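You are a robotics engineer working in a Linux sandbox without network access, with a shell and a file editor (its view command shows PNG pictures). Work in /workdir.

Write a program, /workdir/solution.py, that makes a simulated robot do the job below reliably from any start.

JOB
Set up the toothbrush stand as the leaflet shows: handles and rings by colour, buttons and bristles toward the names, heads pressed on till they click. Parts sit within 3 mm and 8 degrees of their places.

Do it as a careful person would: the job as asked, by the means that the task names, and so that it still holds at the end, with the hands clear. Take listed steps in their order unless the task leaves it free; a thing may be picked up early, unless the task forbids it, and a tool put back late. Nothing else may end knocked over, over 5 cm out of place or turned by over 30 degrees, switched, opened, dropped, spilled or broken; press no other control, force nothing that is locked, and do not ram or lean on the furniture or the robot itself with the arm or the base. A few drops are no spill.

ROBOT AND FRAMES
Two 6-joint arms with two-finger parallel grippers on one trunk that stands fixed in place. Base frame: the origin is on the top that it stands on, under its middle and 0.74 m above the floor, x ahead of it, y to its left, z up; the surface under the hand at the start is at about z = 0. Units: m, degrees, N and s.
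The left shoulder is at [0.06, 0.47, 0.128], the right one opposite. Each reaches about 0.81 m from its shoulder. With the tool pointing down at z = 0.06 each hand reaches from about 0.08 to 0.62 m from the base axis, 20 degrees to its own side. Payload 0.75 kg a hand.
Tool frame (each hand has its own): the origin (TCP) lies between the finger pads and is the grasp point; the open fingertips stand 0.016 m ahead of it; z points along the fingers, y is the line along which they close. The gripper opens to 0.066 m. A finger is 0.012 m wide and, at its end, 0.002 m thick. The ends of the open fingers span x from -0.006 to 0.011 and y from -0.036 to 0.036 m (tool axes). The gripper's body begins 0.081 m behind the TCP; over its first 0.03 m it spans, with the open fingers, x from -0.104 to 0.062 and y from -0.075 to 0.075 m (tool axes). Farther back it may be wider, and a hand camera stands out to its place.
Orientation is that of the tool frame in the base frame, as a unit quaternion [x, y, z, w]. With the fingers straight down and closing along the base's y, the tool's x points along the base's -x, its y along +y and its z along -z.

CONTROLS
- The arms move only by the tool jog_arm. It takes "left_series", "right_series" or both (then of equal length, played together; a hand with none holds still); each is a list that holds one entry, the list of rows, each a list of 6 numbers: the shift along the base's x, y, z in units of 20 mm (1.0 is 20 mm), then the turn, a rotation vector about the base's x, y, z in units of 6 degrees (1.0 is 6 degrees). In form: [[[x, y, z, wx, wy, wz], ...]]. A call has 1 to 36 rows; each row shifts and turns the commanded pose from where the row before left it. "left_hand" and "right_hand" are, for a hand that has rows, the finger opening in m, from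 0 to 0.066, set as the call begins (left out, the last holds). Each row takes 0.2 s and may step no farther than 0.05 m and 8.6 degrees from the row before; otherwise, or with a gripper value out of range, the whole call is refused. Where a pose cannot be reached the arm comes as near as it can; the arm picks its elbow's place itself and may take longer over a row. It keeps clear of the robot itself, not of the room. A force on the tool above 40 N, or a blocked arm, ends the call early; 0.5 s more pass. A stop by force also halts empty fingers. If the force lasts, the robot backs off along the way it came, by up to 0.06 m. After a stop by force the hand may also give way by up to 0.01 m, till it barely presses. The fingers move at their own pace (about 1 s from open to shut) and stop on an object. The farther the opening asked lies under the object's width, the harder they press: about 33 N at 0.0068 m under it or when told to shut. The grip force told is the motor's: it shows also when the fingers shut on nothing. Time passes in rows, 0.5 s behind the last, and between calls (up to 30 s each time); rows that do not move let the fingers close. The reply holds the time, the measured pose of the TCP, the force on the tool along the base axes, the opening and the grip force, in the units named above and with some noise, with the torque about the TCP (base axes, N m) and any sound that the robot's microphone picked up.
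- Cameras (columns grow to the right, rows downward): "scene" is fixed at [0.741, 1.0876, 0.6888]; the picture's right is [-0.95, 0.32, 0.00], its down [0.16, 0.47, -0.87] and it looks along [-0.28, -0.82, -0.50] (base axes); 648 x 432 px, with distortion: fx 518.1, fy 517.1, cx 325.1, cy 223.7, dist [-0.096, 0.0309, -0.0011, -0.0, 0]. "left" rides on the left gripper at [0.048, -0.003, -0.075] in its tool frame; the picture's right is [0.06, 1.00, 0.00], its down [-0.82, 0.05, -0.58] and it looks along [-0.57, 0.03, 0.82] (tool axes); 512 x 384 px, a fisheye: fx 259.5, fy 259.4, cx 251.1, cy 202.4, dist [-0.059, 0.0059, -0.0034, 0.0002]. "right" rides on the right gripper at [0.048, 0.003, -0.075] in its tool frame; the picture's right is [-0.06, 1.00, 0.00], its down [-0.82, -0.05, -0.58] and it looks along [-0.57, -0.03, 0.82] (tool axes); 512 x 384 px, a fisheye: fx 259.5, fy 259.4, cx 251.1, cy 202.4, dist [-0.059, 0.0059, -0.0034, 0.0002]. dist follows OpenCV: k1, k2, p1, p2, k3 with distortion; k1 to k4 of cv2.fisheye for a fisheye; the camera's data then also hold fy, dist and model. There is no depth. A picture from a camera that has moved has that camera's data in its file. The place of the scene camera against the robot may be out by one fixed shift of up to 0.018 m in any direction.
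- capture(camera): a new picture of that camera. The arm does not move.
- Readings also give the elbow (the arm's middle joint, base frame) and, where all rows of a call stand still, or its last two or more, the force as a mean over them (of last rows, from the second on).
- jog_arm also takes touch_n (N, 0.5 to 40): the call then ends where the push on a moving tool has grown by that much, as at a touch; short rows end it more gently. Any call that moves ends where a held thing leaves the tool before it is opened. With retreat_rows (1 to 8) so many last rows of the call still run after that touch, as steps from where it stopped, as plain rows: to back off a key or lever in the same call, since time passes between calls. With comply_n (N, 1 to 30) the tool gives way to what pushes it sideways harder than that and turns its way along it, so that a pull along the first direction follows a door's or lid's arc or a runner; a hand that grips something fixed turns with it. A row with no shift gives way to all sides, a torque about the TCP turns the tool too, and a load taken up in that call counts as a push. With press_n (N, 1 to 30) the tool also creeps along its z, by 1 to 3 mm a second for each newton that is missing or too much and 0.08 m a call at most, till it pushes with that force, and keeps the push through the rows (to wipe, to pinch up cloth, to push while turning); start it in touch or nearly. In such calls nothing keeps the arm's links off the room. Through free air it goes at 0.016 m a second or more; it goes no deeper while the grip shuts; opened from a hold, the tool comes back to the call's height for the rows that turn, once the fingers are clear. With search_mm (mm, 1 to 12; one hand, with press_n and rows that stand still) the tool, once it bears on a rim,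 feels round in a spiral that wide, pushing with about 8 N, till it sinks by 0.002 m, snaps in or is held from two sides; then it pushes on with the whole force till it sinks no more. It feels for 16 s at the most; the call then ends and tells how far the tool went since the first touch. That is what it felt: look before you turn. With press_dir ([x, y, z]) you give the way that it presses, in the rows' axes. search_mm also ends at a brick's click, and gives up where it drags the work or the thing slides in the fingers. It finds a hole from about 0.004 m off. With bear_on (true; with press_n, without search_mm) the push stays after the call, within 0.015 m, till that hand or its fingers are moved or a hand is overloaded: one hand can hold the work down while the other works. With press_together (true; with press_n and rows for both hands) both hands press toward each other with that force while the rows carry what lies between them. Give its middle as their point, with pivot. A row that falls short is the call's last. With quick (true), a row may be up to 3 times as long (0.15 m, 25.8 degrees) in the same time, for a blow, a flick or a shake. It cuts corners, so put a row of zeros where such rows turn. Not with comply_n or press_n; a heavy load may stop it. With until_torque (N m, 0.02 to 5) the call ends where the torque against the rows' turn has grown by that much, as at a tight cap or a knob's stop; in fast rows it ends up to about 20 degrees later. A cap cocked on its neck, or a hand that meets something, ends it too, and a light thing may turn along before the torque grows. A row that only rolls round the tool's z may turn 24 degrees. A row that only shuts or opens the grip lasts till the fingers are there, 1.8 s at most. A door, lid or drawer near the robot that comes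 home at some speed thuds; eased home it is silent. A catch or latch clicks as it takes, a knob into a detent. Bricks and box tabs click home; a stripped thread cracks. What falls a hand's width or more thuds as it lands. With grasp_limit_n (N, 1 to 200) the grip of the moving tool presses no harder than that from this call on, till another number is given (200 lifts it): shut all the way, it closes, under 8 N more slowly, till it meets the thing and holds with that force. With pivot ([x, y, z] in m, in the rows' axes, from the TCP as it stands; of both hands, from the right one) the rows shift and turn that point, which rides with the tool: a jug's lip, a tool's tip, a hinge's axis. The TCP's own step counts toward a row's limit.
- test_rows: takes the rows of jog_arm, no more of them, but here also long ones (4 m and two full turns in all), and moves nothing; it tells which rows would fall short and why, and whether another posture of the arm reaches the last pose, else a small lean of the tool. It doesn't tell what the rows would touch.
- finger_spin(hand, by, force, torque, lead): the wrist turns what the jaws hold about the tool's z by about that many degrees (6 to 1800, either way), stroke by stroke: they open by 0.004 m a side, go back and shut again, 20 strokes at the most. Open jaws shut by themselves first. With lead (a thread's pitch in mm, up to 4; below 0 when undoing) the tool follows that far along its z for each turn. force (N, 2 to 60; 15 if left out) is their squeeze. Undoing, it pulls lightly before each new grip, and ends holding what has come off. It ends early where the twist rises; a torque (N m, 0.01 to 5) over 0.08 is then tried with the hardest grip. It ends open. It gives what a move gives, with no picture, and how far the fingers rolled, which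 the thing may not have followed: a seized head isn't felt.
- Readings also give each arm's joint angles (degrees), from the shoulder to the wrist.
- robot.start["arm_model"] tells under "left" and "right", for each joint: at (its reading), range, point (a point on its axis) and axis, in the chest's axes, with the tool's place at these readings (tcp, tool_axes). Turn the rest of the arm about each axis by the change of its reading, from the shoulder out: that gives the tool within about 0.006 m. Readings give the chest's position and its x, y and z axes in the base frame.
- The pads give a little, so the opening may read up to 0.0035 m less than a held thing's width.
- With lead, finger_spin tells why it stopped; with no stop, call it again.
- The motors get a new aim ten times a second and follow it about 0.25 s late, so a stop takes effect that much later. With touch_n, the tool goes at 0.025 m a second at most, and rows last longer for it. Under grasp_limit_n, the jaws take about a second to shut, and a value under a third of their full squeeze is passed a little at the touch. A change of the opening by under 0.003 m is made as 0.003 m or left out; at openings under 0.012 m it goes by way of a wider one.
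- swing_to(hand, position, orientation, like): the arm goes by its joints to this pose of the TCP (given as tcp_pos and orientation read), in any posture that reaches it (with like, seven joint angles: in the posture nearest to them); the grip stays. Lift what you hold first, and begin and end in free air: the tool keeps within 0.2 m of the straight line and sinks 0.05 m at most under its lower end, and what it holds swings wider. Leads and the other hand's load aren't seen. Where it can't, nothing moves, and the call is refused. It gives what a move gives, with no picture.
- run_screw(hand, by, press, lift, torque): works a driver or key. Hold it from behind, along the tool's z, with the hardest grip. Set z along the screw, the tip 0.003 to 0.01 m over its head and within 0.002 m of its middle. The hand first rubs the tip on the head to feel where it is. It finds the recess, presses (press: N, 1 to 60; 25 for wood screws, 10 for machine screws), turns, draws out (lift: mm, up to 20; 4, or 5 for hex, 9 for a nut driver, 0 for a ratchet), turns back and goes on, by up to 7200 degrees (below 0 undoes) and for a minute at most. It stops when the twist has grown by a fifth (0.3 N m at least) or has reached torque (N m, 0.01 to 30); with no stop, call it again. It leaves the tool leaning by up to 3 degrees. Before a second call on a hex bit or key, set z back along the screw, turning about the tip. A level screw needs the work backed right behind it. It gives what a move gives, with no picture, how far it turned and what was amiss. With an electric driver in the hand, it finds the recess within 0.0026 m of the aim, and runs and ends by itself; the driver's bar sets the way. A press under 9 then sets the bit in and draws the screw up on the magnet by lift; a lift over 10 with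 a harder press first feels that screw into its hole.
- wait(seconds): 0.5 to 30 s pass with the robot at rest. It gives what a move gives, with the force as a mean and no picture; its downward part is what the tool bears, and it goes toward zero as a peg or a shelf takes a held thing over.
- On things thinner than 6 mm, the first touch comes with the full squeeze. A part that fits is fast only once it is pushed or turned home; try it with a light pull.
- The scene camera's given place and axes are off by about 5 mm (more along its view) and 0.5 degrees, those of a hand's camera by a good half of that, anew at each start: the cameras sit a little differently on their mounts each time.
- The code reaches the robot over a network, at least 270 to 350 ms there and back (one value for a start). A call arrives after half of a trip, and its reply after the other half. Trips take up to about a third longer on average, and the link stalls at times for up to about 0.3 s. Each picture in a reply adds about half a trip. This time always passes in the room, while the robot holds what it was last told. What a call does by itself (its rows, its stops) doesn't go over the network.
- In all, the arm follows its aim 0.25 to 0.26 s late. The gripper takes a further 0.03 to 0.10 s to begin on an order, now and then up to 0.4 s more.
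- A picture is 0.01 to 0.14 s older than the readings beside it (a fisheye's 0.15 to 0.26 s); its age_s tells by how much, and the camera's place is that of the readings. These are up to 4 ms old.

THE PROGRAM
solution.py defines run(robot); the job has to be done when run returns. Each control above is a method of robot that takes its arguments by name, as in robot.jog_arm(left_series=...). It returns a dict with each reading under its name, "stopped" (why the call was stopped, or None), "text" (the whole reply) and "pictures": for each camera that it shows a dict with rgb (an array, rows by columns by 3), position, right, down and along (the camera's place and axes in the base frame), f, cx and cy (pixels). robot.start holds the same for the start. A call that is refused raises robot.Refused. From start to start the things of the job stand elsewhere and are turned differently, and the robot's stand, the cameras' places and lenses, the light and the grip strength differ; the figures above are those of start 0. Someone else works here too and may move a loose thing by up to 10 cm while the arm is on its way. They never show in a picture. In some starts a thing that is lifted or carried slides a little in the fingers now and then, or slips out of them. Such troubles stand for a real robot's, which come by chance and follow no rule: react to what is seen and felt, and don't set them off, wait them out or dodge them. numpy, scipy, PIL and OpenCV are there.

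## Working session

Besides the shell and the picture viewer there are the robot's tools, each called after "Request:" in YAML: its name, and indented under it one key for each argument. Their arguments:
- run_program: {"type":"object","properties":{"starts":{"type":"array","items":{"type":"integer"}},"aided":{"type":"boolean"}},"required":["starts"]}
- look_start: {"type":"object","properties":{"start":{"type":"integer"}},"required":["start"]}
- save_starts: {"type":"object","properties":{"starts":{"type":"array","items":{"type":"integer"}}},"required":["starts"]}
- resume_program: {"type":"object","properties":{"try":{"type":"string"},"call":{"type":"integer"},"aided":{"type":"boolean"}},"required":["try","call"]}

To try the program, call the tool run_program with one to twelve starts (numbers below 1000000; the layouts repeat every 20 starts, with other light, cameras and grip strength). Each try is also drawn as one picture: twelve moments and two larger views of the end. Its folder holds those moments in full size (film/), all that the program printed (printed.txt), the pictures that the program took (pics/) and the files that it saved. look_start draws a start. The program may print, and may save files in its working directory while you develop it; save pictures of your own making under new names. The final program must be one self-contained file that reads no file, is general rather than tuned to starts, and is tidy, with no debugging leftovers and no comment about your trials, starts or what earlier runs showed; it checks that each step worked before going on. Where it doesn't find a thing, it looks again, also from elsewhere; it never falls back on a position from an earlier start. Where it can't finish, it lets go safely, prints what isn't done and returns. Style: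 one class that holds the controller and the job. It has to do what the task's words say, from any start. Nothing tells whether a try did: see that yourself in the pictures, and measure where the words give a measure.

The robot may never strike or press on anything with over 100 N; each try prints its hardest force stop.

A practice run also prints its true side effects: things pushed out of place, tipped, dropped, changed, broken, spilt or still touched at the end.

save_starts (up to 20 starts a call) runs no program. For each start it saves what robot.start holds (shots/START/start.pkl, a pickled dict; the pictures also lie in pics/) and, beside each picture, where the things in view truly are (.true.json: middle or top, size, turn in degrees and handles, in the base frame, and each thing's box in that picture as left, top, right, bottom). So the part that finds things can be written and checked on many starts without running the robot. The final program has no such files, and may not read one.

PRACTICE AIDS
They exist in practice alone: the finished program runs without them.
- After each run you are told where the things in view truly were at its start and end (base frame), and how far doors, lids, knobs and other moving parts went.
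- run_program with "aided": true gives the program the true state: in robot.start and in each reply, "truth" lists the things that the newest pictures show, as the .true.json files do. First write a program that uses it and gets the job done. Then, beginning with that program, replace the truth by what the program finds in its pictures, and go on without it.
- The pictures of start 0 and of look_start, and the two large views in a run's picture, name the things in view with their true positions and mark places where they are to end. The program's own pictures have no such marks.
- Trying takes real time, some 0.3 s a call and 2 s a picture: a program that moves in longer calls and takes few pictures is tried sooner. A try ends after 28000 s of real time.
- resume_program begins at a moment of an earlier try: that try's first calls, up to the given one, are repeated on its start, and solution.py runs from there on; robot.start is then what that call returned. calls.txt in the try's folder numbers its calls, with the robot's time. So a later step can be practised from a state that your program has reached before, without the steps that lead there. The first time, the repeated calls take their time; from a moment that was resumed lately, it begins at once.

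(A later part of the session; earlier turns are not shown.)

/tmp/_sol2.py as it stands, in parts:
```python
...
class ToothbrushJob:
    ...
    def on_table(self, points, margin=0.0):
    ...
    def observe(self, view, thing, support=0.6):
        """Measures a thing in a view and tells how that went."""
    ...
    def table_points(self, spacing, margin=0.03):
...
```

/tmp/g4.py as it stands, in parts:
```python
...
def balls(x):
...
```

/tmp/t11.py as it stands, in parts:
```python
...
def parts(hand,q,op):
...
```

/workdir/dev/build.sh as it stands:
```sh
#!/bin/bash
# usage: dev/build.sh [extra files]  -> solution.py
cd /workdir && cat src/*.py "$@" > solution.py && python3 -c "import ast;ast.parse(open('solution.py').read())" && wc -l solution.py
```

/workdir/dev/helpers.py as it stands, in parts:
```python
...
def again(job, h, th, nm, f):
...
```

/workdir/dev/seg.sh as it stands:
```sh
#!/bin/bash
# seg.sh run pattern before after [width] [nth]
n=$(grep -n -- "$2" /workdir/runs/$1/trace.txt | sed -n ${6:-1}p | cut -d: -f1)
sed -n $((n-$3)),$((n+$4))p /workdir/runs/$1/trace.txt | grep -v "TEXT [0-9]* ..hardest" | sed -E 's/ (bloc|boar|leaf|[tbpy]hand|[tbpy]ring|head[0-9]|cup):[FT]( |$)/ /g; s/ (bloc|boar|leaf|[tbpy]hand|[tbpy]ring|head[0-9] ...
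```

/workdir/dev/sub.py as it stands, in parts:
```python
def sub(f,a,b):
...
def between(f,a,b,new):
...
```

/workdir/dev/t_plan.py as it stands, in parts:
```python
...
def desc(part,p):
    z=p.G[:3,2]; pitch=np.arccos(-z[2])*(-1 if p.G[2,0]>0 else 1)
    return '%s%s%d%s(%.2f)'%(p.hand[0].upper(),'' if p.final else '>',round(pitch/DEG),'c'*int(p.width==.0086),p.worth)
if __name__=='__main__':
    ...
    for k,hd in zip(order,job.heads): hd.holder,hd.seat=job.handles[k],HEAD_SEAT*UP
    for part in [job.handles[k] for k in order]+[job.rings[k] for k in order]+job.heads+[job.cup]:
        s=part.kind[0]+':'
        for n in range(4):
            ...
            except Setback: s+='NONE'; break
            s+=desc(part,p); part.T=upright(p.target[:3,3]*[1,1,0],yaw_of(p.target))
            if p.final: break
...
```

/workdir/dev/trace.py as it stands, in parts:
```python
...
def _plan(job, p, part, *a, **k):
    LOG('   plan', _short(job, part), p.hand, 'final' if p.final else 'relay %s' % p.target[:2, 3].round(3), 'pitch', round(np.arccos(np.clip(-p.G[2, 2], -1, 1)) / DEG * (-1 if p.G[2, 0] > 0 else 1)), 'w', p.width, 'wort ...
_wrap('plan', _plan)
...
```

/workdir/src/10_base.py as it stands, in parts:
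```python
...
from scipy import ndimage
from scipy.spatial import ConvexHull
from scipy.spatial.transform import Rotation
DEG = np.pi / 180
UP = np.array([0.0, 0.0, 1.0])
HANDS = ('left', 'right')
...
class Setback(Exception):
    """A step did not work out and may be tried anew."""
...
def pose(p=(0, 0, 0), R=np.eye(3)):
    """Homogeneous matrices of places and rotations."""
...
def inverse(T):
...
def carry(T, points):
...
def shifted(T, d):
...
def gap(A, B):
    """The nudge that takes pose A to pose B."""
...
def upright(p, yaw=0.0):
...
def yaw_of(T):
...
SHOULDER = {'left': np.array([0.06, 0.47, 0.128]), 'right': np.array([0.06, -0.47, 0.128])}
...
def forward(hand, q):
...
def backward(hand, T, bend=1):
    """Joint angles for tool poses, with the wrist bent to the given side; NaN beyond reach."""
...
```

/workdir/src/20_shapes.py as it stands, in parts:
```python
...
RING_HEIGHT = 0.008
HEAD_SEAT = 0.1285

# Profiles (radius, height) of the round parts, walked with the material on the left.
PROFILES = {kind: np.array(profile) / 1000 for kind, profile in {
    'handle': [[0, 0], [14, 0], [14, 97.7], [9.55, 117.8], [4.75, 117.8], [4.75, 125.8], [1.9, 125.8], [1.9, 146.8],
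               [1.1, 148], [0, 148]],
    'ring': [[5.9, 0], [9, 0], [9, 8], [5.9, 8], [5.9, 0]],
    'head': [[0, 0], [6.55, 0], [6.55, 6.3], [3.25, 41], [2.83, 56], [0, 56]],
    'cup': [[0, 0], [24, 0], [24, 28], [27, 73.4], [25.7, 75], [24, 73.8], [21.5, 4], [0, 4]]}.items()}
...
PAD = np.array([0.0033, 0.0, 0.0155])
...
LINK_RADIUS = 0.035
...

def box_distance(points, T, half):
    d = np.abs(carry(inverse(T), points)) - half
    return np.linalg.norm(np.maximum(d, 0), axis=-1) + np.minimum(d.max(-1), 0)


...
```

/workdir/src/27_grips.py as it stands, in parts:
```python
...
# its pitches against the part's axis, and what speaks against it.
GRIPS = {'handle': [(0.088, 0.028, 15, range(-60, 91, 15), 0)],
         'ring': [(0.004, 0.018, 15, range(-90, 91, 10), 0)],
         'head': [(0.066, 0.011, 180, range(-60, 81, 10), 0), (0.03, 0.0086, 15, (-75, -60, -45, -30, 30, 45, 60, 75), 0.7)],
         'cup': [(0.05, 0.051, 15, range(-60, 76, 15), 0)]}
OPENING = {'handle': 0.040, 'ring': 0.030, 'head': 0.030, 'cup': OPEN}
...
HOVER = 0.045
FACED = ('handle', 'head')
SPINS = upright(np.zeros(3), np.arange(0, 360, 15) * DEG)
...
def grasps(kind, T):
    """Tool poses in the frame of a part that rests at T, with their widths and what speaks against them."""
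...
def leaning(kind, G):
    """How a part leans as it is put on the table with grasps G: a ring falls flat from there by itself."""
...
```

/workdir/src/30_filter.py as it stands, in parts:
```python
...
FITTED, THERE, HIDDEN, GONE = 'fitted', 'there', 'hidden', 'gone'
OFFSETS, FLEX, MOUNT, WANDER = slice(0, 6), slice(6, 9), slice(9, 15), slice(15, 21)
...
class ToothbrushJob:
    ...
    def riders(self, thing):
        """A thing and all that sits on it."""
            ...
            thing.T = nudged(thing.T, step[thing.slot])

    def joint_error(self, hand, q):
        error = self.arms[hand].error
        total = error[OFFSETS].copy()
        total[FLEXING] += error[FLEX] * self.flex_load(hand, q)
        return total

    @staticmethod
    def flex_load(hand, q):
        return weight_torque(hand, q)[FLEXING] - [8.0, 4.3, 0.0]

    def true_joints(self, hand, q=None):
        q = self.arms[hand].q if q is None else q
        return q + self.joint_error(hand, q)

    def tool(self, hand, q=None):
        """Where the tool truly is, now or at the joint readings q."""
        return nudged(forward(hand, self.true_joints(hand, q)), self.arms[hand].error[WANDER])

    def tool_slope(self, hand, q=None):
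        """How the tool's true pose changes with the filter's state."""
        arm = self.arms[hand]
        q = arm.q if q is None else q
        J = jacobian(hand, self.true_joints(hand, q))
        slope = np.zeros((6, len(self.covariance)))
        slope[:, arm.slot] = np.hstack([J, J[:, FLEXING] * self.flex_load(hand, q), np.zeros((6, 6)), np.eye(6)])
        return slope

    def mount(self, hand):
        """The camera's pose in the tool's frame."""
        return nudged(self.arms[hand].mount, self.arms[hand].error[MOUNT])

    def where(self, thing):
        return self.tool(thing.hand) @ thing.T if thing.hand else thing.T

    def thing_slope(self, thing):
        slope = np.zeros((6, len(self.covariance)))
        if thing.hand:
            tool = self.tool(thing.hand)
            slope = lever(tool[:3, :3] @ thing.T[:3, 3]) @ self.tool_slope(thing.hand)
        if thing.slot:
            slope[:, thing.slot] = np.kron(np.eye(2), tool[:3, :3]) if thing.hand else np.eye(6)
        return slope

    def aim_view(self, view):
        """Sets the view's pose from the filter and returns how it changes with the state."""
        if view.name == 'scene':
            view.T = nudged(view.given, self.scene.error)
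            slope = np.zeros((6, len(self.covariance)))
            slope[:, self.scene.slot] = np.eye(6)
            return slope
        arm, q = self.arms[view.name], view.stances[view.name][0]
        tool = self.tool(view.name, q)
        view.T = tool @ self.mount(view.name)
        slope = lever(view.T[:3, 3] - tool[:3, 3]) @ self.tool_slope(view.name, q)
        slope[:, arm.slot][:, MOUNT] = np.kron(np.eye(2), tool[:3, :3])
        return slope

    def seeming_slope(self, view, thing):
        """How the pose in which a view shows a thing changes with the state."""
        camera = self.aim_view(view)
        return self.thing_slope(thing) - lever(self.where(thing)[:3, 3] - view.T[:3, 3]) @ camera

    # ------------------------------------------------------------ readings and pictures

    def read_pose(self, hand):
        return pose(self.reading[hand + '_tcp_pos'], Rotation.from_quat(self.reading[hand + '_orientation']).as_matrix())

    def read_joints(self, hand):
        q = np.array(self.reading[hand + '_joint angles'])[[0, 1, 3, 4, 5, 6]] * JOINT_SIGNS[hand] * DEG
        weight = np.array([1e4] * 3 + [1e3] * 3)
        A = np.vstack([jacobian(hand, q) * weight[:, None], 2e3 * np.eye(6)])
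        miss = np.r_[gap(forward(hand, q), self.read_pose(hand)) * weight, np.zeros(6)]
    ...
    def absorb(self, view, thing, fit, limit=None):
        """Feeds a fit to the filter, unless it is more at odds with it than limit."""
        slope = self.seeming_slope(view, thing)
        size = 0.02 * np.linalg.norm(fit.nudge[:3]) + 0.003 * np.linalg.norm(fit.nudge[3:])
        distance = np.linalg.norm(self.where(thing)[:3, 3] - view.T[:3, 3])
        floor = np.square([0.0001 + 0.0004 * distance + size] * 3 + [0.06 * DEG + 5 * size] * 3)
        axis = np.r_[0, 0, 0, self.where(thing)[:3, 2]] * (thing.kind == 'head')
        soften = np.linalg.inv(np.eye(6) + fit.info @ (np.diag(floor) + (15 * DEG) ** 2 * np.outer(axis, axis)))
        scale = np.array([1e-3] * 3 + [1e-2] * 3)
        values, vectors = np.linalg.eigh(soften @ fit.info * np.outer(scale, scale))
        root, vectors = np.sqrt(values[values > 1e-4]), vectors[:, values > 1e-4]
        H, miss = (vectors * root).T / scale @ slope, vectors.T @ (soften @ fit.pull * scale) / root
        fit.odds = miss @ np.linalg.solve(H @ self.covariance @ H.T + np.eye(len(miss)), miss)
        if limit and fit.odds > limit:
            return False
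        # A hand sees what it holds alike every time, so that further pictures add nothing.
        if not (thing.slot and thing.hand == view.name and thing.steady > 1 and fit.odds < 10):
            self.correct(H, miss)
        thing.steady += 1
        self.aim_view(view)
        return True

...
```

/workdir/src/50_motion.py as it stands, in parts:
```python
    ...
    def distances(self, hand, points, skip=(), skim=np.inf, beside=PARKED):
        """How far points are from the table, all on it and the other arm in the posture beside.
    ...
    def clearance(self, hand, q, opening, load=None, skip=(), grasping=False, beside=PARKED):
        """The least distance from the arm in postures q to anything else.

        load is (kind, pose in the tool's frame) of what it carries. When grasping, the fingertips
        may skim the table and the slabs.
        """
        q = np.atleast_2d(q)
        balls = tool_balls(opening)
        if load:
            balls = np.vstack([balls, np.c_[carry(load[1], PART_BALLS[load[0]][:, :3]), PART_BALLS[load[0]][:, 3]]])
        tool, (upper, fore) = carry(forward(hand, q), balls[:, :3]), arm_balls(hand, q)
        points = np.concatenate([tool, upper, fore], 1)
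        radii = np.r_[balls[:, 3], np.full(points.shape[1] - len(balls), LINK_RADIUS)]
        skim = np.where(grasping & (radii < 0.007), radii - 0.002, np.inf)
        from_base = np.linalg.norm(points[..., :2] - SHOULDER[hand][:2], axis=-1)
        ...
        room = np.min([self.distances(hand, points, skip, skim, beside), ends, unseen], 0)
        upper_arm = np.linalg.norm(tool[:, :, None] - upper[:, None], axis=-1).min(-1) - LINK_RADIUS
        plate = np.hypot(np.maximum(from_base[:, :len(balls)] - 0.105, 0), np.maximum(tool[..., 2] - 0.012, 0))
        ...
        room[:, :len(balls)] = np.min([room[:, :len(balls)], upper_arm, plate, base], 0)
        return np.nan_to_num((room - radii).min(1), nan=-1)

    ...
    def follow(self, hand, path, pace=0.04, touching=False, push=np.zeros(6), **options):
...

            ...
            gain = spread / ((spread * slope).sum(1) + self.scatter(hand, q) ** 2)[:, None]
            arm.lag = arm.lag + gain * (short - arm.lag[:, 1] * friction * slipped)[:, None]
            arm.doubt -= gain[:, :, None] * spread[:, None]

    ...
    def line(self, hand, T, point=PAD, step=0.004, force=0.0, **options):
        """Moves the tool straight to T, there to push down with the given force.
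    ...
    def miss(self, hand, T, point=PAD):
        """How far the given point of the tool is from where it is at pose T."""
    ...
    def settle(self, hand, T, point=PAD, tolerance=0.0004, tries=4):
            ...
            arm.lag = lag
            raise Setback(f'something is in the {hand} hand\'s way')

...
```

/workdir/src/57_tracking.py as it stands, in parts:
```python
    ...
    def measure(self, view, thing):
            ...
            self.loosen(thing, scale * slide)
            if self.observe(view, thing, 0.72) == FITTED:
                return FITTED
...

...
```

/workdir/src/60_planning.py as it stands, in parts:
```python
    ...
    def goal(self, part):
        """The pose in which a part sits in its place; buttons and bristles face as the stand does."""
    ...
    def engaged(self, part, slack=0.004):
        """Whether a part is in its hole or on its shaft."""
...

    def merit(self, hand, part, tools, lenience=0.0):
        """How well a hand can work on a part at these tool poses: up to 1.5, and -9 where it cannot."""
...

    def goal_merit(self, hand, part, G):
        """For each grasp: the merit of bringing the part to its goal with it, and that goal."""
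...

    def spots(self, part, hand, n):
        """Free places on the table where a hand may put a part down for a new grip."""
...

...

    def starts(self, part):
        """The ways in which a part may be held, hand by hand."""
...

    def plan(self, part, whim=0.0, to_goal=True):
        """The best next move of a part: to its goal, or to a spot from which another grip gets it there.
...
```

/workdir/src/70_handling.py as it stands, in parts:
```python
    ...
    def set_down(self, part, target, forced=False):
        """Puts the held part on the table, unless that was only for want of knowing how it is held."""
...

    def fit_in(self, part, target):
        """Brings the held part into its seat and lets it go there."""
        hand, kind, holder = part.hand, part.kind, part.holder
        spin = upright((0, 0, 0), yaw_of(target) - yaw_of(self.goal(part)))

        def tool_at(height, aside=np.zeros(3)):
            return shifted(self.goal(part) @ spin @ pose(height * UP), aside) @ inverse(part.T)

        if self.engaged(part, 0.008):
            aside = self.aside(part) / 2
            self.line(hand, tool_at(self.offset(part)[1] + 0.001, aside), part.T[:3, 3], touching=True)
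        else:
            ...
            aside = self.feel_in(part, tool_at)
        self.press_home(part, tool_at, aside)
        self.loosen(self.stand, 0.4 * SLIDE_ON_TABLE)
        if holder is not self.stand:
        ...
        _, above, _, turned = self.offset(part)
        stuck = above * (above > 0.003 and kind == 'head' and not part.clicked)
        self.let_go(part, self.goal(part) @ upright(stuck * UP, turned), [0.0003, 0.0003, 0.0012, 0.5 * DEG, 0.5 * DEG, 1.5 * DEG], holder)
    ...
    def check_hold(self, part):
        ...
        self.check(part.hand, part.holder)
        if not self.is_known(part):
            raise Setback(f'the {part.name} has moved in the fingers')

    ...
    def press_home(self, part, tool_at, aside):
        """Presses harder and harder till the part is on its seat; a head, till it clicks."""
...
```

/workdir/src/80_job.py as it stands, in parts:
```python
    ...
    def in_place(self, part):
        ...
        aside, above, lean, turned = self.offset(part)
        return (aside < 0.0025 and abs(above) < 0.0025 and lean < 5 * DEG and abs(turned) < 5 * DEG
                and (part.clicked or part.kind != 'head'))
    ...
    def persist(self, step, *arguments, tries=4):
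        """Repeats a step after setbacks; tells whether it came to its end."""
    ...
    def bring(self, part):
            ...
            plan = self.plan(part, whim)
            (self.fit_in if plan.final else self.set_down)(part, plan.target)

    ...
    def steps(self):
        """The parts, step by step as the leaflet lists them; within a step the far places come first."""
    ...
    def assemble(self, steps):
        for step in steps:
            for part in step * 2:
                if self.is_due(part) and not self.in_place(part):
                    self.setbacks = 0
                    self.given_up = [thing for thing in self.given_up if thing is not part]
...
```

```bash
cd /workdir && dev/seg.sh 020_start60 "feel_in head" 0 22 150 1; grep -n SETBACK runs/020_start60/trace.txt; dev/seg.sh 020_start60 "SETBACK" 8 1 200 1;  dev/seg.sh 020_start60 "SETBACK" 12 5 200 2
```

```text
574 feel_in head0* 
#176 l yhand:H(0.00,0.00)e[8,-3,0]y1 head0*:F(0.74,0.63,0.73,89,9)e[8,-4,2]y0
578 touch F0 aside [ 0.4 -0.3] above 16.1 lean 0.4 yaw 1.0 miss [ 0.4 -0.3 1.6] [3.0, -4.8, 2.0] 0.0097
579 touch F0 aside [ 2. -0.8] above 14.3 lean 0.9 yaw 0.9 miss [ 1.6 -0.5 5.2] [5.1, -10.4, 6.3] 0.0097
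580 touch F0 aside [ 2.8 -1.4] above 14.1 lean 1.3 yaw 0.9 miss [ 2.3 -1.1 6.8] [4.9, -10.9, 7.6] 0.0097
#177 l yhand:H(0.00,0.00)e[6,-2,0]y1 head0*:F(0.75,0.60,0.70,86,3)e[8,-3,2]y-0
581 press_home head0* 
582 touch F8 aside [0.5 0.3] above 7.5 lean 0.6 yaw 1.0 miss [0.2 0.5 0.5] [1.2, -2.2, 6.8] 0.0097
583 touch F8 aside [ 1.7 -0.3] above 7.5 lean 1.3 yaw 0.7 miss [ 1.5 -0.1 7. ] [3.0, -5.4, 8.3] 0.0097
584 touch F12 aside [ 1.6 -0.3] above 7.1 lean 1.5 yaw 0.8 miss [ 1.4 -0.2 6.6] [1.4, -2.7, 10.5] 0.0097
585 touch F16 aside [1. 0.2] above 6.6 lean 1.6 yaw 0.4 miss [0.8 0.3 6.5] [1.5, -4.7, 13.8] 0.0097
586 touch F20 aside [0.8 0.3] above 6.1 lean 1.4 yaw 0.7 miss [0.6 0.4 6.4] [-0.8, 2.2, 16.2] 0.0097
587 touch F24 aside [0.7 0.5] above 6.0 lean 1.3 yaw 0.8 miss [0.5 0.6 6.9] [-3.7, 7.6, 15.9] 0.0097
588 touch F28 aside [1. 1.4] above 5.2 lean 1.7 yaw 0.8 miss [0.8 1.5 6.2] [3.9, -7.3, 22.7] 0.0097
TEXT 589 ['heard: snap']
589 touch F32 aside [-0.4 2. ] above 1.2 lean 1.6 yaw 0.6 miss [-0.6 2.1 3. ] [5.0, -10.0, 23.3] 0.0097
590 touch F32 aside [0.6 1.9] above 0.8 lean 0.7 yaw 1.4 miss [0.4 2.1 2.8] [-2.8, 7.8, 16.9] 0.0097
590 let_go head0* yhand
591 touch F0 aside [0.7 1.6] above 0.6 lean 0.6 yaw 1.6 miss [ 0.1 -0. -0.2] [4.2, -7.0, 1.5] 0.0097
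#178 l 
594 study head0
#179 r S head0:F(0.92,0.35)e[9,-2,-9]y0 head0:+0~2.0
in_place head0 False [ 1.1 -9.1 1.7 1.7] 3 e[9,-2,-9]y0
98:SETBACK 142 something is in the right hand's way
283:SETBACK 376 the pink ring has moved in the fingers
124 fit_in yhand* 
#41 r S yhand*:F(0.80,0.67,0.94,154,7)e[8,-3,0]y2t10/10
#42 r S yhand*:F(0.81,0.70,0.92,150,3)e[8,-4,0]y2
130 feel_in yhand* 
#43 r S yhand*:F(0.81,0.69,0.93,152,5)e[8,-3,0]y2
136 touch F0 aside [0.2 0.4] above 18.4 lean 0.5 yaw -0.4 miss [0.2 0.4 3.4] [4.1, 5.7, 1.6] 0.0266
137 touch F0 aside [0.4 0.3] above 26.2 lean 0.4 yaw -0.5 miss [ 0.2 -0.2 1.2] [-3.3, -3.5, -4.6] 0.0266
#44 r S yhand*:F(0.81,0.68,0.95,155,5)e[8,-4,0]y2
SETBACK 142 something is in the right hand's way
142 recover
#105 l pring:T(0.58,1.00,0.60,26,-1)e[10,-4,0]
#106 l pring:F(1.00,1.00,0.73,72,3)e[10,-4,0]
#107 l pring:F(1.00,1.00,0.74,78,1)e[10,-4,0]
shut 0.0158 33.0
#108 l pring*:F(0.57,1.00,0.65,51,22)e[10,-4,0]t4/1
plan pring* left final pitch 53 w None worth 1.01
368 fit_in pring* 
#109 l phand:F(0.73,0.99,0.91,118,2)e[7,-4,0]y-1 pring*:F(0.58,1.00,0.64,50,3)e[7,-4,0]t13/13 
#110 l phand:F(0.71,0.93,0.86,107,1)e[7,-4,0]y-1 pring*:G(0.76,1.00,0.69,57,-1)e[8,-4,2]t11/9
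#111 l phand:F(0.45,0.90,0.95,84,2)e[7,-4,0]y-1 pring*:G(0.67,1.00,0.70,57,-1)e[7,-4,2]t0/4
375 feel_in pring* 
#112 l phand:F(0.55,1.00,0.94,98,3)e[7,-4,0]y-1 pring*:G(0.65,1.00,0.39,40,-1)e[7,-4,3]t0/4 
SETBACK 376 the pink ring has moved in the fingers
376 recover
377 bring pring*
plan pring* left relay [0.371 0.06 ] pitch 54 w None worth 0.60
377 set_down pring* 
#113 l pring*:G(0.59,1.00,0.72,59,-1)e[7,-4,1]t8/4
```

```bash
cd /workdir && python dev/calls.py 020_start60 131 142 | cut -c1-200;  dev/seg.sh 020_start60 "594 study head0" 0 32 170 1; grep -c . runs/020_start60/trace.txt; grep in_place runs/020_start60/trace.txt | grep -v "False \[ *[0-9][0-9]"
```

```text
131 capture right
132 r 3 [0.466, -0.0702, 0.1316] [ 49  43  44 -12  87  55] [6.0, 6.3, 1.1] 0.0266
133 r 3 [0.4676, -0.0699, 0.1322] [ 49  43  44 -12  87  54] [8.0, 8.7, 1.7] 0.0266
134 r 3 [0.4663, -0.0716, 0.1316] [ 49  43  44 -12  88  56] [-0.4, -0.2, -2.4] 0.0266
135 r 3 [0.4661, -0.0718, 0.1319] [ 49  43  44 -12  88  57] [-6.4, -6.9, -4.7] 0.0266
136 r 8 [0.4665, -0.0706, 0.1254] [ 49  43  45 -12  86  56] [4.1, 5.7, 1.6] 0.0266
137 r 5 [0.4665, -0.0709, 0.1332] [ 49  43  44 -12  88  55] [-3.3, -3.5, -4.6] 0.0266
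138 capture right
139 r 3 [0.4668, -0.0709, 0.1327] [ 49  43  44 -12  87  55] [-3.4, -2.8, 0.9] 0.0266
140 r 3 [0.4667, -0.0708, 0.1325] [ 49  43  44 -12  88  55] [3.8, 4.6, 0.1] 0.0266
141 r 3 [0.4664, -0.0708, 0.1324] [ 49  43  44 -12  88  55] [0.9, 2.2, 0.1] 0.0266
142 r 3 [0.4662, -0.0715, 0.1356] [ 49  43  43 -12  88  54] [-9.9, -10.8, -4.0] 0.0266
677
   in_place yhand True [ 0.4 -0.3  0.  -1.6] 3 e[8,-3,0]y2
   in_place phand True [ 0.4 -0.1  0.2  0.3] 3 e[8,-4,0]y-1
   in_place bhand False [ 0.4 -0.   0.1 -7.8] 3 e[6,-3,0]y-1
   in_place bhand True [ 0.4 -0.4  0.2 -1.1] 3 e[7,-3,0]y-1
   in_place thand True [ 0.3 -0.1  0.1 -0.7] 3 e[6,-4,0]y-0
   in_place yring True [0. 0. 0. 0.] 0 e[8,-4,0]
   in_place pring True [ 0.  0.  0. -0.] 0 e[7,-3,1]
   in_place bring True [ 0.  0.  0. -0.] 0 e[7,-3,0]
   in_place tring True [0. 0. 0. 0.] 0 e[6,-4,0]
   in_place head0 False [ 1.1 -9.1  1.7  1.7] 3 e[9,-2,-9]y0
   in_place head0 True [ 0.1 -1.1  0.2  1.2] 3 e[7,-4,-1]y-1
   in_place head1 True [ 0.1 -1.7  0.5 -1.3] 3 e[7,-3,-1]y-1
   in_place head2 True [ 0.2 -1.2  1.4 -1.2] 3 e[6,-3,-1]y-2
   in_place head3 True [ 0.1 -1.2  0.9 -1.5] 3 e[7,-4,-1]y-2
   in_place cup True [ 0.3  1.1  0.3 -0. ] 0 e[8,-4,1]
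   in_place thand True [ 0.6 -0.5  0.3 -0.8] 3 e[5,-3,0]y-1
   in_place bhand True [ 0.6 -0.6  0.2 -1.6] 3 e[7,-4,0]y-1
   in_place phand True [ 0.6 -0.6  0.1  1.5] 3 e[7,-3,0]y-1
   in_place yhand True [ 1.1 -0.1  0.2 -3.2] 3 e[7,-4,1]y-1sed: -e expression #1, char 5: invalid usage of line address 0
```

```bash
cd /workdir && cat > /tmp/e1.py <<'E'
exec(open('/workdir/dev/sub.py').read())
sub('src/20_shapes.py','''def box_distance(points, T, half):''','''def base_distance(points):
    """How far points, given from the foot of an arm, are from its turntable, its column and the box behind them."""
    x, y, z = np.moveaxis(points, -1, 0)
    radius, box = np.hypot(x, y), np.hypot(np.maximum(np.abs(x + 0.098) - 0.098, 0), np.maximum(np.abs(y) - 0.052, 0))
    solids = (radius - 0.101, z - 0.074), (radius - 0.037, z - 0.146), (box, z - 0.081)
    return np.min([np.hypot(np.maximum(aside, 0), np.maximum(above, 0)) for aside, above in solids], 0)


def box_distance(points, T, half):''')
between('src/50_motion.py','''        upper_arm = np.linalg.norm(tool[:, :, None]''','''        return np.nan_to_num((room - radii)''','''        # The robot guards against meeting itself by its own readings, and with a margin.
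        read = carry(forward(hand, q - self.arms[hand].error[OFFSETS]), balls[:, :3])
        upper_arm = np.linalg.norm(tool[:, :, None] - upper[:, None], axis=-1).min(-1) - LINK_RADIUS
        itself = np.minimum(upper_arm, base_distance(read - SHOULDER[hand] * [1, 1, 0])) - 0.019
        room[:, :len(balls)] = np.minimum(room[:, :len(balls)], itself)
''')
between('src/50_motion.py','''        lag = arm.lag
        for attempt in range(tries):''','''            raise Setback(f'something is in the {hand}''','''        lag, held_up = arm.lag, True
        for attempt in range(tries):
            off = np.linalg.norm(self.miss(hand, T, point) * [1, 1, 0.3])
            if off < tolerance * (1 + attempt / tries) and np.linalg.norm(gap(self.tool(hand), T)[3:]) < 1.5 * DEG:
                return
            self.line(hand, T, point)
            held_up &= self.miss(hand, T, point)[2] > 0.004
        if held_up:
            arm.lag = lag
''')
sub('src/27_grips.py','''(0.03, 0.0086, 15, (-75, -60, -45, -30, 30, 45, 60, 75), 0.7)],''','''
                  (0.03, 0.0086, 15, (-90, -75, -60, -45, -30, 30, 45, 60, 75, 90), 0.7)],''')
sub('src/27_grips.py','''range(-60, 81, 10), 0), \n''','''range(-60, 81, 10), 0),\n''')
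sub('src/27_grips.py','''range(-60, 91, 15), 0)],
         'ring\'''','''range(-90, 91, 15), 0)],
         'ring\'''')
between('src/60_planning.py','''    def merit(self, hand, part, tools''','''    def goal_merit(''','''    def merit(self, hand, part, tools, lenience=0.0, most=np.inf):
        """How well a hand can work on a part at these tool poses: up to 1.5, and -9 where it cannot.

        In each row of poses only so many of those within reach are weighed.
        """
        flat = tools.reshape(-1, 4, 4)
        q, above = backward(hand, flat), backward(hand, shifted(flat, HOVER * UP))
        lenience = max(lenience, 3 * DEG * (part.hand == hand or self.setbacks > 2))
        ease = np.minimum(self.ease(hand, q), self.ease(hand, above)) + lenience
        skip = [part] + (self.riders(part.holder) if part.holder.kind == 'handle' else [])
        merit = np.full(len(flat), -9.0)
        reached = np.atleast_1d(((ease > 0) & (np.abs(q - above).max(1) < 35 * DEG)).reshape(tools.shape[:-2]))
        reached = np.flatnonzero(reached & (reached.cumsum(-1) <= most))
        for chosen in np.array_split(reached, len(reached) // 400 + 1) if len(reached) else ():
            room = self.clearance(hand, np.vstack([q[chosen], above[chosen]]), OPENING[part.kind], skip=skip, grasping=True)
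            room = room.reshape(2, -1).min(0)
            merit[chosen] = np.where(room > (-0.001 if lenience else 0.001),
                                     np.clip(room / 0.015, 0, 1) + np.minimum(ease[chosen] / (24 * DEG), 0.5), -9)
        return merit.reshape(tools.shape[:-2])

''')
between('src/60_planning.py','''    def spots(self''','''    def starts(''','''    def spots(self, part, hand, n=400):
        """Free places on the table where a hand may put a part down for a new grip, and how cramped each is."""
        points = self.table_points(0.01, 0.06)
        reach = [np.linalg.norm(points - SHOULDER[one], axis=1) for one in HANDS]
        points = points[(reach[HANDS.index(hand)] < 0.74) & (np.min(reach, 0) > 0.2)]
        room = self.distances(hand, points, [part], 0) - PROFILES[part.kind][:, 0].max() - 0.015
        cramped = np.clip(1 - room / 0.06, 0, 1) + 0.5 * ~self.on_table(points, 0.12)
        liking = (room > 0) * np.exp(-cramped - np.linalg.norm(points - self.goal(part)[:3, 3], axis=1) / 0.15)
        chosen = self.random.choice(len(points), n, p=liking / liking.sum())
        return upright(points[chosen] * [1, 1, 0], self.random.uniform(-np.pi, np.pi, n)), cramped[chosen]

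    def onward_merit(self, part, spots):
        """For each spot: the merit of the best way to bring the part from there to its goal."""
        G, _, against = grasps(part.kind, np.eye(4))
        best = np.full(len(spots), -9.0)
        for hand in HANDS:
            there = self.goal_merit(hand, part, G)[0]
            chosen = np.argsort(against - there + self.random.uniform(0, 0.5, len(G)))[:np.clip((there > 0).sum(), 1, 200)]
            merit = np.minimum(self.merit(hand, part, spots[:, None] @ G[chosen], most=12), there[chosen])
            best = np.maximum(best, (merit - against[chosen]).max(1))
        return best

''')
s=open('src/60_planning.py').read(); s=s[:s.index('    def plan(self')]+'''    @staticmethod
    def new_plan(start, i, worth, target, seated, final):
        return Record(worth=worth, hand=start.hand, T=start.T, G=start.G[i], width=start.width[i], target=target,
                      seated=seated, final=final)

    def direct_plan(self, part, start, whim=0.0):
        merit, goals = self.goal_merit(start.hand, part, start.G)
        worth = np.sort([merit, start.merit], 0).T @ [0.8, 0.2] - start.against + whim * self.random.random(len(merit))
        return self.new_plan(start, worth.argmax(), worth.max(), goals[worth.argmax()], True, True)

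    def relay_plan(self, part, start, whim, to_goal):
        """The best way to leave a part for a new grip: on the table, or loosely in its seat and turned any way."""
        order = np.argsort(start.against - start.merit + self.random.uniform(0, 0.1 + whim, len(start.G)))
        chosen = order[np.sort(np.unique(start.G[order, 2].round(3), axis=0, return_index=True)[1])]
        G, (spots, cramped) = start.G[chosen], self.spots(part, start.hand)
        seats = self.goal(part) @ SPINS[:None if to_goal and part.kind in FACED else 0]
        spots, cramped = np.vstack([spots, seats]), np.r_[cramped, np.full(len(seats), 0.5)]
        seated = np.arange(len(spots)) >= len(spots) - len(seats)
        targets = spots[:, None] @ leaning(part.kind, G)
        worth = np.minimum(self.merit(start.hand, part, targets @ G, most=8), start.merit[chosen]) - start.against[chosen]
        # A head that is held low on its stem stands poorly by itself.
        cramped = cramped[:, None] + 1.5 * np.outer(~seated, (part.kind == 'head') & (carry(G, PAD)[:, 0, 2] < 0.05))
        picked = np.arange(len(spots)), (worth - 0.4 * cramped).argmax(1)
        kept = np.argsort(-np.minimum(worth[picked], 0.3) - 0.3 * seated + self.random.uniform(0, 0.3, len(spots)))[:150]
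        total = np.minimum(worth[picked][kept], np.maximum(self.onward_merit(part, spots[kept]), -2)) - 0.4 * cramped[picked][kept]
        i = kept[total.argmax()]
        return self.new_plan(start, chosen[picked[1][i]], total.max() - 0.3, targets[picked][i], seated[i], False)

    def plan(self, part, whim=0.0, to_goal=True):
        """The best next move of a part: to its goal, or to where another grip gets it there.

        whim adds chance to the choice, so that what has failed is not simply done again.
        """
        starts = self.starts(part)
        plans = [self.direct_plan(part, start, whim) for start in starts if to_goal and self.is_known(part)]
        for start in starts * 3:
            if any(plan.worth > (0 if part.hand else 0.3) for plan in plans if plan.final or start is starts[0]):
                break
            plans.append(self.relay_plan(part, start, whim, to_goal and self.is_seen(part)))
        best = max(plans, key=lambda plan: plan.worth, default=None)
        if not best or best.worth < -4:
            raise Setback(f'no way to handle the {part.name}')
        return best

    def pair_heads(self, handles):
        """Gives each loose head that one of these handles to which it is brought most easily."""
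        loose = [head for head in self.heads if head.base is not head.holder]
        free = [head.holder for head in loose]
        worth = np.zeros((len(loose), len(free)))
        for row, head in zip(worth, loose):
            starts = [] if head.lost else self.starts(head)
            by_relay = max([(start.merit - start.against).max() for start in starts], default=0) - 1
            for k, head.holder in enumerate(free):
                row[k] = max([self.direct_plan(head, start).worth for start in starts] + [by_relay])
        for i, k in zip(*linear_sum_assignment(worth, maximize=True)):
            loose[i].holder = free[k]
        self.heads.sort(key=lambda head: handles.index(head.holder))
'''
open('src/60_planning.py','w').write(s)
sub('src/10_base.py','from scipy.spatial import ConvexHull','from scipy.optimize import linear_sum_assignment\nfrom scipy.spatial import ConvexHull')
sub('src/80_job.py','''    @staticmethod
    def is_known(part):
        return part.fits > 0 and part.missed < 3 and (part.facing > 1 or part.kind not in FACED)
''','''    @staticmethod
    def is_seen(part):
        return part.fits > 0 and part.missed < 3

    def is_known(self, part):
        return self.is_seen(part) and (part.facing > 1 or part.kind not in FACED)
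''')
sub('src/80_job.py','abs(above) < 0.0025','above < 0.0025')
sub('src/80_job.py','''            (self.fit_in if plan.final else self.set_down)(part, plan.target)''','''            if plan.seated:
                self.fit_in(part, plan.target, plan.final)
            else:
                self.set_down(part, plan.target)''')
sub('src/80_job.py','''        for step in steps:
            for part in step * 2:''','''        for step in steps:
            if step is self.heads:
                self.persist(self.pair_heads, steps[0])
            for part in step * 2:''')
sub('src/70_handling.py','''    def fit_in(self, part, target):
        """Brings the held part into its seat and lets it go there."""''','''    def fit_in(self, part, target, final):
        """Brings the held part into its seat and lets it go there; a head is pressed on only if that is final."""''')
sub('src/70_handling.py','''        spin = upright((0, 0, 0), yaw_of(target) - yaw_of(self.goal(part)))

        def tool_at(height, aside=np.zeros(3)):
            return shifted(self.goal(part) @ spin @ pose(height * UP), aside) @ inverse(part.T)

        if self.engaged(part, 0.008):''','''        spin = upright((0, 0, 0), yaw_of(target) - yaw_of(self.goal(part)))
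        loosely = kind == 'head' and not final

        def tool_at(height, aside=np.zeros(3)):
            height = max(height, HEAD_CATCH + 0.002) if loosely else height
            return shifted(self.goal(part) @ spin @ pose(height * UP), aside) @ inverse(part.T)

        if self.engaged(part, 0.008):''')
sub('src/70_handling.py','''        self.press_home(part, tool_at, aside)
''','''        if not loosely:
            self.press_home(part, tool_at, aside)
''')
sub('src/70_handling.py','''        stuck = above * (above > 0.003 and kind == 'head' and not part.clicked)''','''        stuck = min(above, HEAD_CATCH) * (above > 0.003 and kind == 'head' and not part.clicked)''')
sub('src/70_handling.py','''        if not self.is_known(part):
            raise Setback(f'the {part.name} has moved''','''        if not self.is_seen(part):
            raise Setback(f'the {part.name} has moved''')
sub('src/20_shapes.py','HEAD_SEAT = 0.1285\n','HEAD_SEAT = 0.1285\nHEAD_CATCH = 0.0075\n')
sub('src/30_filter.py','''        axis = np.r_[0, 0, 0, self.where(thing)[:3, 2]] * (thing.kind == 'head')
''','''        floor[3:] += (3 * DEG) ** 2 * (thing.kind == 'head' and thing.hand == view.name)
        axis = np.r_[0, 0, 0, self.where(thing)[:3, 2]] * (thing.kind == 'head')
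''')
sub('src/57_tracking.py','''self.observe(view, thing, 0.72) == FITTED''','''self.observe(view, thing, 0.64 if thing.kind == 'ring' else 0.72) == FITTED''')
sub('dev/t_plan.py',"""    for part in [job.handles[k] for k in order]+[job.rings[k] for k in order]+job.heads+[job.cup]:
""","""    def parts():
        yield from [job.handles[k] for k in order]+[job.rings[k] for k in order]
        job.pair_heads([job.handles[k] for k in order]); yield from job.heads+[job.cup]
    for part in parts():
""")
sub('dev/t_plan.py',"'' if p.final else '>'","'' if p.final else '^' if p.seated else '>'")
sub('dev/t_plan.py',"part.T=upright(p.target[:3,3]*[1,1,0],yaw_of(p.target))","part.T=p.target if p.seated else upright(p.target[:3,3]*[1,1,0],yaw_of(p.target))")
sub('dev/trace.py',"'final' if p.final else 'relay %s'","'final' if p.final else 'perch' if p.seated else 'relay %s'")
E
python /tmp/e1.py; export OMP_NUM_THREADS=1; (python dev/t_plan.py 0 1 2 3 4 5 6 7 8 9 > /tmp/p0.txt 2>&1 &  python dev/t_plan.py 10 11 12 13 14 15 16 17 18 19 > /tmp/p1.txt 2>&1; wait); cat /tmp/p0.txt /tmp/p1.txt
```

```text
0 20s h:R15(1.12) h:R15(1.50) h:R15(1.50) h:R15(1.50) r:L40(1.32) r:L50(0.86) r:L>0(1.12)R10(1.47) r:L>20(1.12)R10(1.47) h:L60(1.04) h:L>10(1.15)R20(1.45) h:L>10(1.12)R10(1.50) h:L>10(1.14)R10(1.50) c:L30(1.42)
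1 7s h:L15(1.14) h:L30(1.42) h:L15(1.50) h:L15(1.50) r:R10(1.47) r:L-10(1.42) r:R0(1.47) r:R-10(1.34) h:R10(1.50) h:R10(1.50) h:R20(1.45) h:R40(0.85) c:L60(0.79)
2 11s h:R30(0.95) h:R30(1.42) h:R30(1.42) h:R45(1.34) r:L10(1.47) r:L10(1.47) r:L20(1.42) r:L60(0.39) h:L30(1.40) h:L40(0.56) h:L>30(0.41)R10(1.50) h:L>20(1.15)R10(1.50) c:L15(1.50)
3 14s h:L0(1.42) h:L15(1.50) h:L0(1.42) h:R45(1.34) r:R0(1.47) r:R0(1.47) r:R0(1.47) r:R0(1.47) h:R^-30c(-0.42)L10(1.50) h:R0(1.39) h:R30(1.08) h:R20(1.45) c:R15(1.50)
4 10s h:R15(1.12) h:R60(1.19) h:R15(1.50) h:R45(1.32) r:L0(1.47) r:L0(1.47) r:L60(0.58) r:L30(1.37) h:L40(0.81) h:L30(1.04) h:L>10(1.20)R10(1.50) h:L>30(1.10)R10(1.50) c:L15(1.50)
5 6s h:R30(0.96) h:R30(0.76) h:R30(1.42) h:R30(1.42) r:L60(0.32) r:L60(0.79) r:L30(1.34) r:L20(1.42) h:L>10(0.66)R50(1.29) h:L>50(0.99)R40(1.32) h:L30c(0.66) h:L30c(0.70) c:L15(1.50)
6 11s h:R-45(0.74) h:R15(1.22) h:R30(1.42) h:R30(1.32) r:L0(1.47) r:L-10(1.38) r:L0(1.47) r:L-20(1.37) h:L10(1.50) h:L10(1.50) h:L40(1.34) h:L80(1.06) c:L>-30(0.71)R45(1.34)
7 12s h:L15(1.02) h:L15(1.50) h:L45(1.34) h:L15(1.50) r:R0(1.47) r:R0(1.38) r:R20(1.42) r:L20(1.42) h:R10(1.43) h:R40(1.18) h:R>10(1.20)L10(1.50) h:R>20(1.15)L10(1.50) c:R15(1.50)
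8 14s h:L0(1.42) h:L15(1.50) h:L15(1.50) h:L45(1.23) r:L10(1.47) r:R10(1.47) r:R0(1.47) r:R0(1.47) h:R^-30c(-0.42)L10(1.50) h:R30c(0.70) h:R30(1.10) h:R20(1.45) c:R15(1.50)
9 22s h:R15(1.14) h:R15(1.42) h:R15(1.50) h:R15(1.50) r:L30(1.37) r:L40(1.32) r:L50(0.52) r:L>40(0.29)R10(1.47) h:L30c(0.70) h:L>30(0.91)R20(1.45) h:L>30(0.78)R20(1.45) h:L>40(0.81)R20(1.45) c:L15(1.50)
10 5s h:R0(1.42) h:R15(1.16) h:R15(1.16) h:R30(0.88) r:L40(1.32) r:L30(1.34) r:L20(1.42) r:L10(1.47) h:L60(1.14) h:L40(1.30) h:L30(1.40) h:L20(1.45) c:L15(1.50)
11 13s h:L0(1.42) h:L15(1.44) h:L15(1.50) h:L15(1.25) r:R20(1.42) r:L10(1.47) r:R0(1.47) r:R0(1.47) h:R^-30c(-0.42)L10(1.50) h:R30c(0.70) h:R30(1.06) h:R20(1.45) c:R15(1.50)
12 12s h:L0(1.34) h:L15(1.50) h:L30(1.42) h:L15(1.50) r:R10(1.47) r:R10(1.47) r:L30(1.37) r:L10(1.44) h:R40(1.34) h:R60(0.43) h:R>20(1.15)L10(1.50) h:R>10(1.19)L10(1.50) c:L15(1.50)
13 19s h:R15(1.18) h:R15(1.50) h:R15(1.50) h:R15(1.50) r:L40(1.32) r:L50(0.95) r:L>10(0.93)R10(1.47) r:L>0(0.90)R10(1.47) h:L45c(0.60) h:L>10(0.90)R20(1.45) h:L>10(0.96)R10(1.50) h:L>0(0.89)R10(1.50) c:L30(1.42)
14 13s h:R0(1.42) h:R15(1.50) h:R15(1.50) h:R15(1.50) r:L30(1.37) r:L40(1.24) r:R30(1.26) r:L>0(1.03)R10(1.47) h:L40(1.27) h:L60(1.04) h:L>10(1.01)R10(1.50) h:L>10(1.04)R10(1.50) c:L30(1.42)
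15 7s h:L0(1.42) h:L30(1.32) h:L15(1.50) h:R45(1.34) r:R30(1.37) r:R50(0.69) r:R-20(0.91) r:R10(1.47) h:R>30(1.10)L10(1.50) h:R10(1.35) h:R10(1.50) h:R40(0.60) c:R15(1.50)
16 13s h:L0(1.42) h:R45(1.34) h:L15(1.44) h:R45(1.34) r:R10(1.47) r:R0(1.47) r:R0(1.47) r:R0(1.47) h:R^-30c(-0.42)L10(1.50) h:R0(1.21) h:R30(1.06) h:R20(1.45) c:R15(1.50)
17 9s h:R75(1.19) h:R15(1.50) h:R15(1.50) h:R15(1.50) r:L20(1.42) r:L30(1.37) r:L40(1.01) r:L50(0.65) h:L40(1.34) h:L60(1.06) h:L>30(0.84)R10(1.50) h:L>10(0.65)R10(1.37) c:L15(1.50)
18 11s h:R75(1.19) h:R15(1.50) h:R15(1.50) h:R15(1.50) r:L30(1.37) r:L50(0.59) r:L50(0.79) r:L>10(1.04)R10(1.47) h:L50(1.29) h:L70(1.19) h:L>10(0.99)R30(1.40) h:L>10(1.05)R20(1.45) c:L30(1.42)
19 13s h:R0(1.41) h:R15(1.50) h:R15(1.50) h:R15(1.50) r:L40(1.31) r:L50(1.13) r:R50(1.26) r:L>30(0.90)R10(1.47) h:L45c(0.62) h:L>10(1.05)R10(1.50) h:L>10(1.02)R10(1.50) h:L>10(1.01)R10(1.50) c:L30(1.42)
```

```bash
cd /workdir && dev/build.sh dev/aid.py dev/trace.py && python -c "import ast;ast.parse(open('solution.py').read())"
```

```text
2452 solution.py
```

Request:
run_program:
  starts: [88,69]
  aided: true

```text
start 88: the program ran to its end; ended at 2163 s after 784 calls; force stops 0; side effects: none; picture: runs/022_start88/film.png
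truly, at the start (base frame, m): toothbrush stand middle [0.188, -0.037, 0.015], turned -101.0 degrees; teal brush handle middle [0.296, 0.233, 0.08], turned -114.0 degrees; blue brush handle middle [0.178, 0.254, 0.08], turned -91.0 degrees; blue marker ring middle [0.275, -0.23, 0.004], turned 18.0 degrees; pink brush handle middle [0.355, 0.223, 0.08], turned -106.0 degrees; pink marker ring middle [0.022, -0.203, 0.004], turned 101.0 degrees; yellow brush handle middle [0.237, 0.244, 0.08], turned -84.0 degrees; green rinse cup middle [0.312, -0.433, 0.038], turned -56.0 degrees; fresh brush head middle [0.118, -0.333, 0.052], turned -90.0 degrees; fresh brush head middle [0.178, -0.333, 0.052], turned -90.0 degrees; fresh brush head middle [0.238, -0.333, 0.052], turned -90.0 degrees; peg board middle [0.15, -0.305, 0.014], turned -90.0 degrees; leaflet middle [0.444, -0.152, 0.133], turned -85.0 degrees; handle block middle [0.267, 0.239, 0.012], turned -100.0 degrees
truly, at the end (base frame, m): toothbrush stand middle [0.188, -0.037, 0.015], turned -101.0 degrees; teal brush handle middle [0.212, 0.085, 0.084], turned -100.0 degrees; teal marker ring middle [0.212, 0.085, 0.132], turned -10.0 degrees; blue brush handle middle [0.202, 0.032, 0.084], turned -99.0 degrees; blue marker ring middle [0.201, 0.031, 0.132], turned 162.0 degrees; pink brush handle middle [0.19, -0.022, 0.084], turned -100.0 degrees; pink marker ring middle [0.19, -0.021, 0.132], turned 152.0 degrees; yellow brush handle middle [0.18, -0.076, 0.084], turned -100.0 degrees; yellow marker ring middle [0.179, -0.076, 0.132], turned 76.0 degrees; green rinse cup middle [0.165, -0.147, 0.048], turned -30.0 degrees; fresh brush head middle [0.21, 0.086, 0.178], turned -102.0 degrees; fresh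 brush head middle [0.177, -0.075, 0.178], turned -102.0 degrees; fresh brush head middle [0.188, -0.021, 0.178], turned -101.0 degrees; fresh brush head middle [0.199, 0.032, 0.178], turned -101.0 degrees
784 215 1777s ['something is not where it was', 'no free way for the right arm', 'the cup has moved in the fingers', 'something is not where it was']

start 69: the program ran to its end; ended at 1988 s after 607 calls; force stops 0; side effects: none; picture: runs/022_start69/film.png
truly, at the start (base frame, m): toothbrush stand middle [0.412, -0.074, 0.015], turned 122.0 degrees; teal brush handle middle [0.336, -0.421, 0.08], turned 77.0 degrees; teal marker ring middle [0.476, 0.147, 0.016], turned 25.0 degrees; blue brush handle middle [0.456, -0.419, 0.08], turned 100.0 degrees; blue marker ring middle [0.136, 0.119, 0.004], turned -113.0 degrees; pink brush handle middle [0.276, -0.421, 0.08], turned 85.0 degrees; pink marker ring middle [0.544, 0.134, 0.016], turned -92.0 degrees; yellow brush handle middle [0.396, -0.42, 0.08], turned 107.0 degrees; yellow marker ring middle [0.363, 0.158, 0.016], turned -91.0 degrees; green rinse cup middle [0.249, 0.264, 0.038], turned 31.0 degrees; fresh brush head middle [0.52, 0.196, 0.052], turned 91.0 degrees; fresh brush head middle [0.461, 0.194, 0.052], turned 91.0 degrees; fresh brush head middle [0.401, 0.193, 0.052], turned 91.0 degrees; fresh brush head middle [0.341, 0.191, 0.052], turned 91.0 degrees; leaflet middle [0.171, -0.138, 0.133], turned 92.0 degrees; peg board middle [0.429, 0.165, 0.014], turned 91.0 degrees
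truly, at the end (base frame, m): toothbrush stand middle [0.412, -0.074, 0.015], turned 122.0 degrees; teal brush handle middle [0.479, -0.18, 0.084], turned 123.0 degrees; teal marker ring middle [-0.023, 0.137, 0.004], turned -87.0 degrees; blue brush handle middle [0.448, -0.133, 0.084], turned 123.0 degrees; blue marker ring middle [0.44, -0.108, 0.038], turned -99.0 degrees; pink brush handle middle [0.419, -0.086, 0.084], turned 123.0 degrees; pink marker ring middle [0.419, -0.086, 0.132], turned -172.0 degrees; yellow brush handle middle [0.39, -0.04, 0.084], turned 119.0 degrees; yellow marker ring middle [0.391, -0.041, 0.132], turned 67.0 degrees; green rinse cup middle [0.249, 0.264, 0.038], turned 31.0 degrees; fresh brush head middle [0.52, 0.196, 0.052], turned 91.0 degrees; fresh brush head middle [0.461, 0.194, 0.052], turned 91.0 degrees; fresh brush head middle [0.401, 0.193, 0.052], turned 91.0 degrees; fresh brush head middle [0.341, 0.191, 0.052], turned 91.0 degrees; handle block middle [0.366, -0.42, 0.012], turned 91.0 degrees
aborted
607 188 1487s ['something is not where it was', 'no way to handle the blue ring', 'no way to handle the blue ring', 'no way to handle the blue ring', 'no way to handle the blue ring', 'no way to handle the blue ring']
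```

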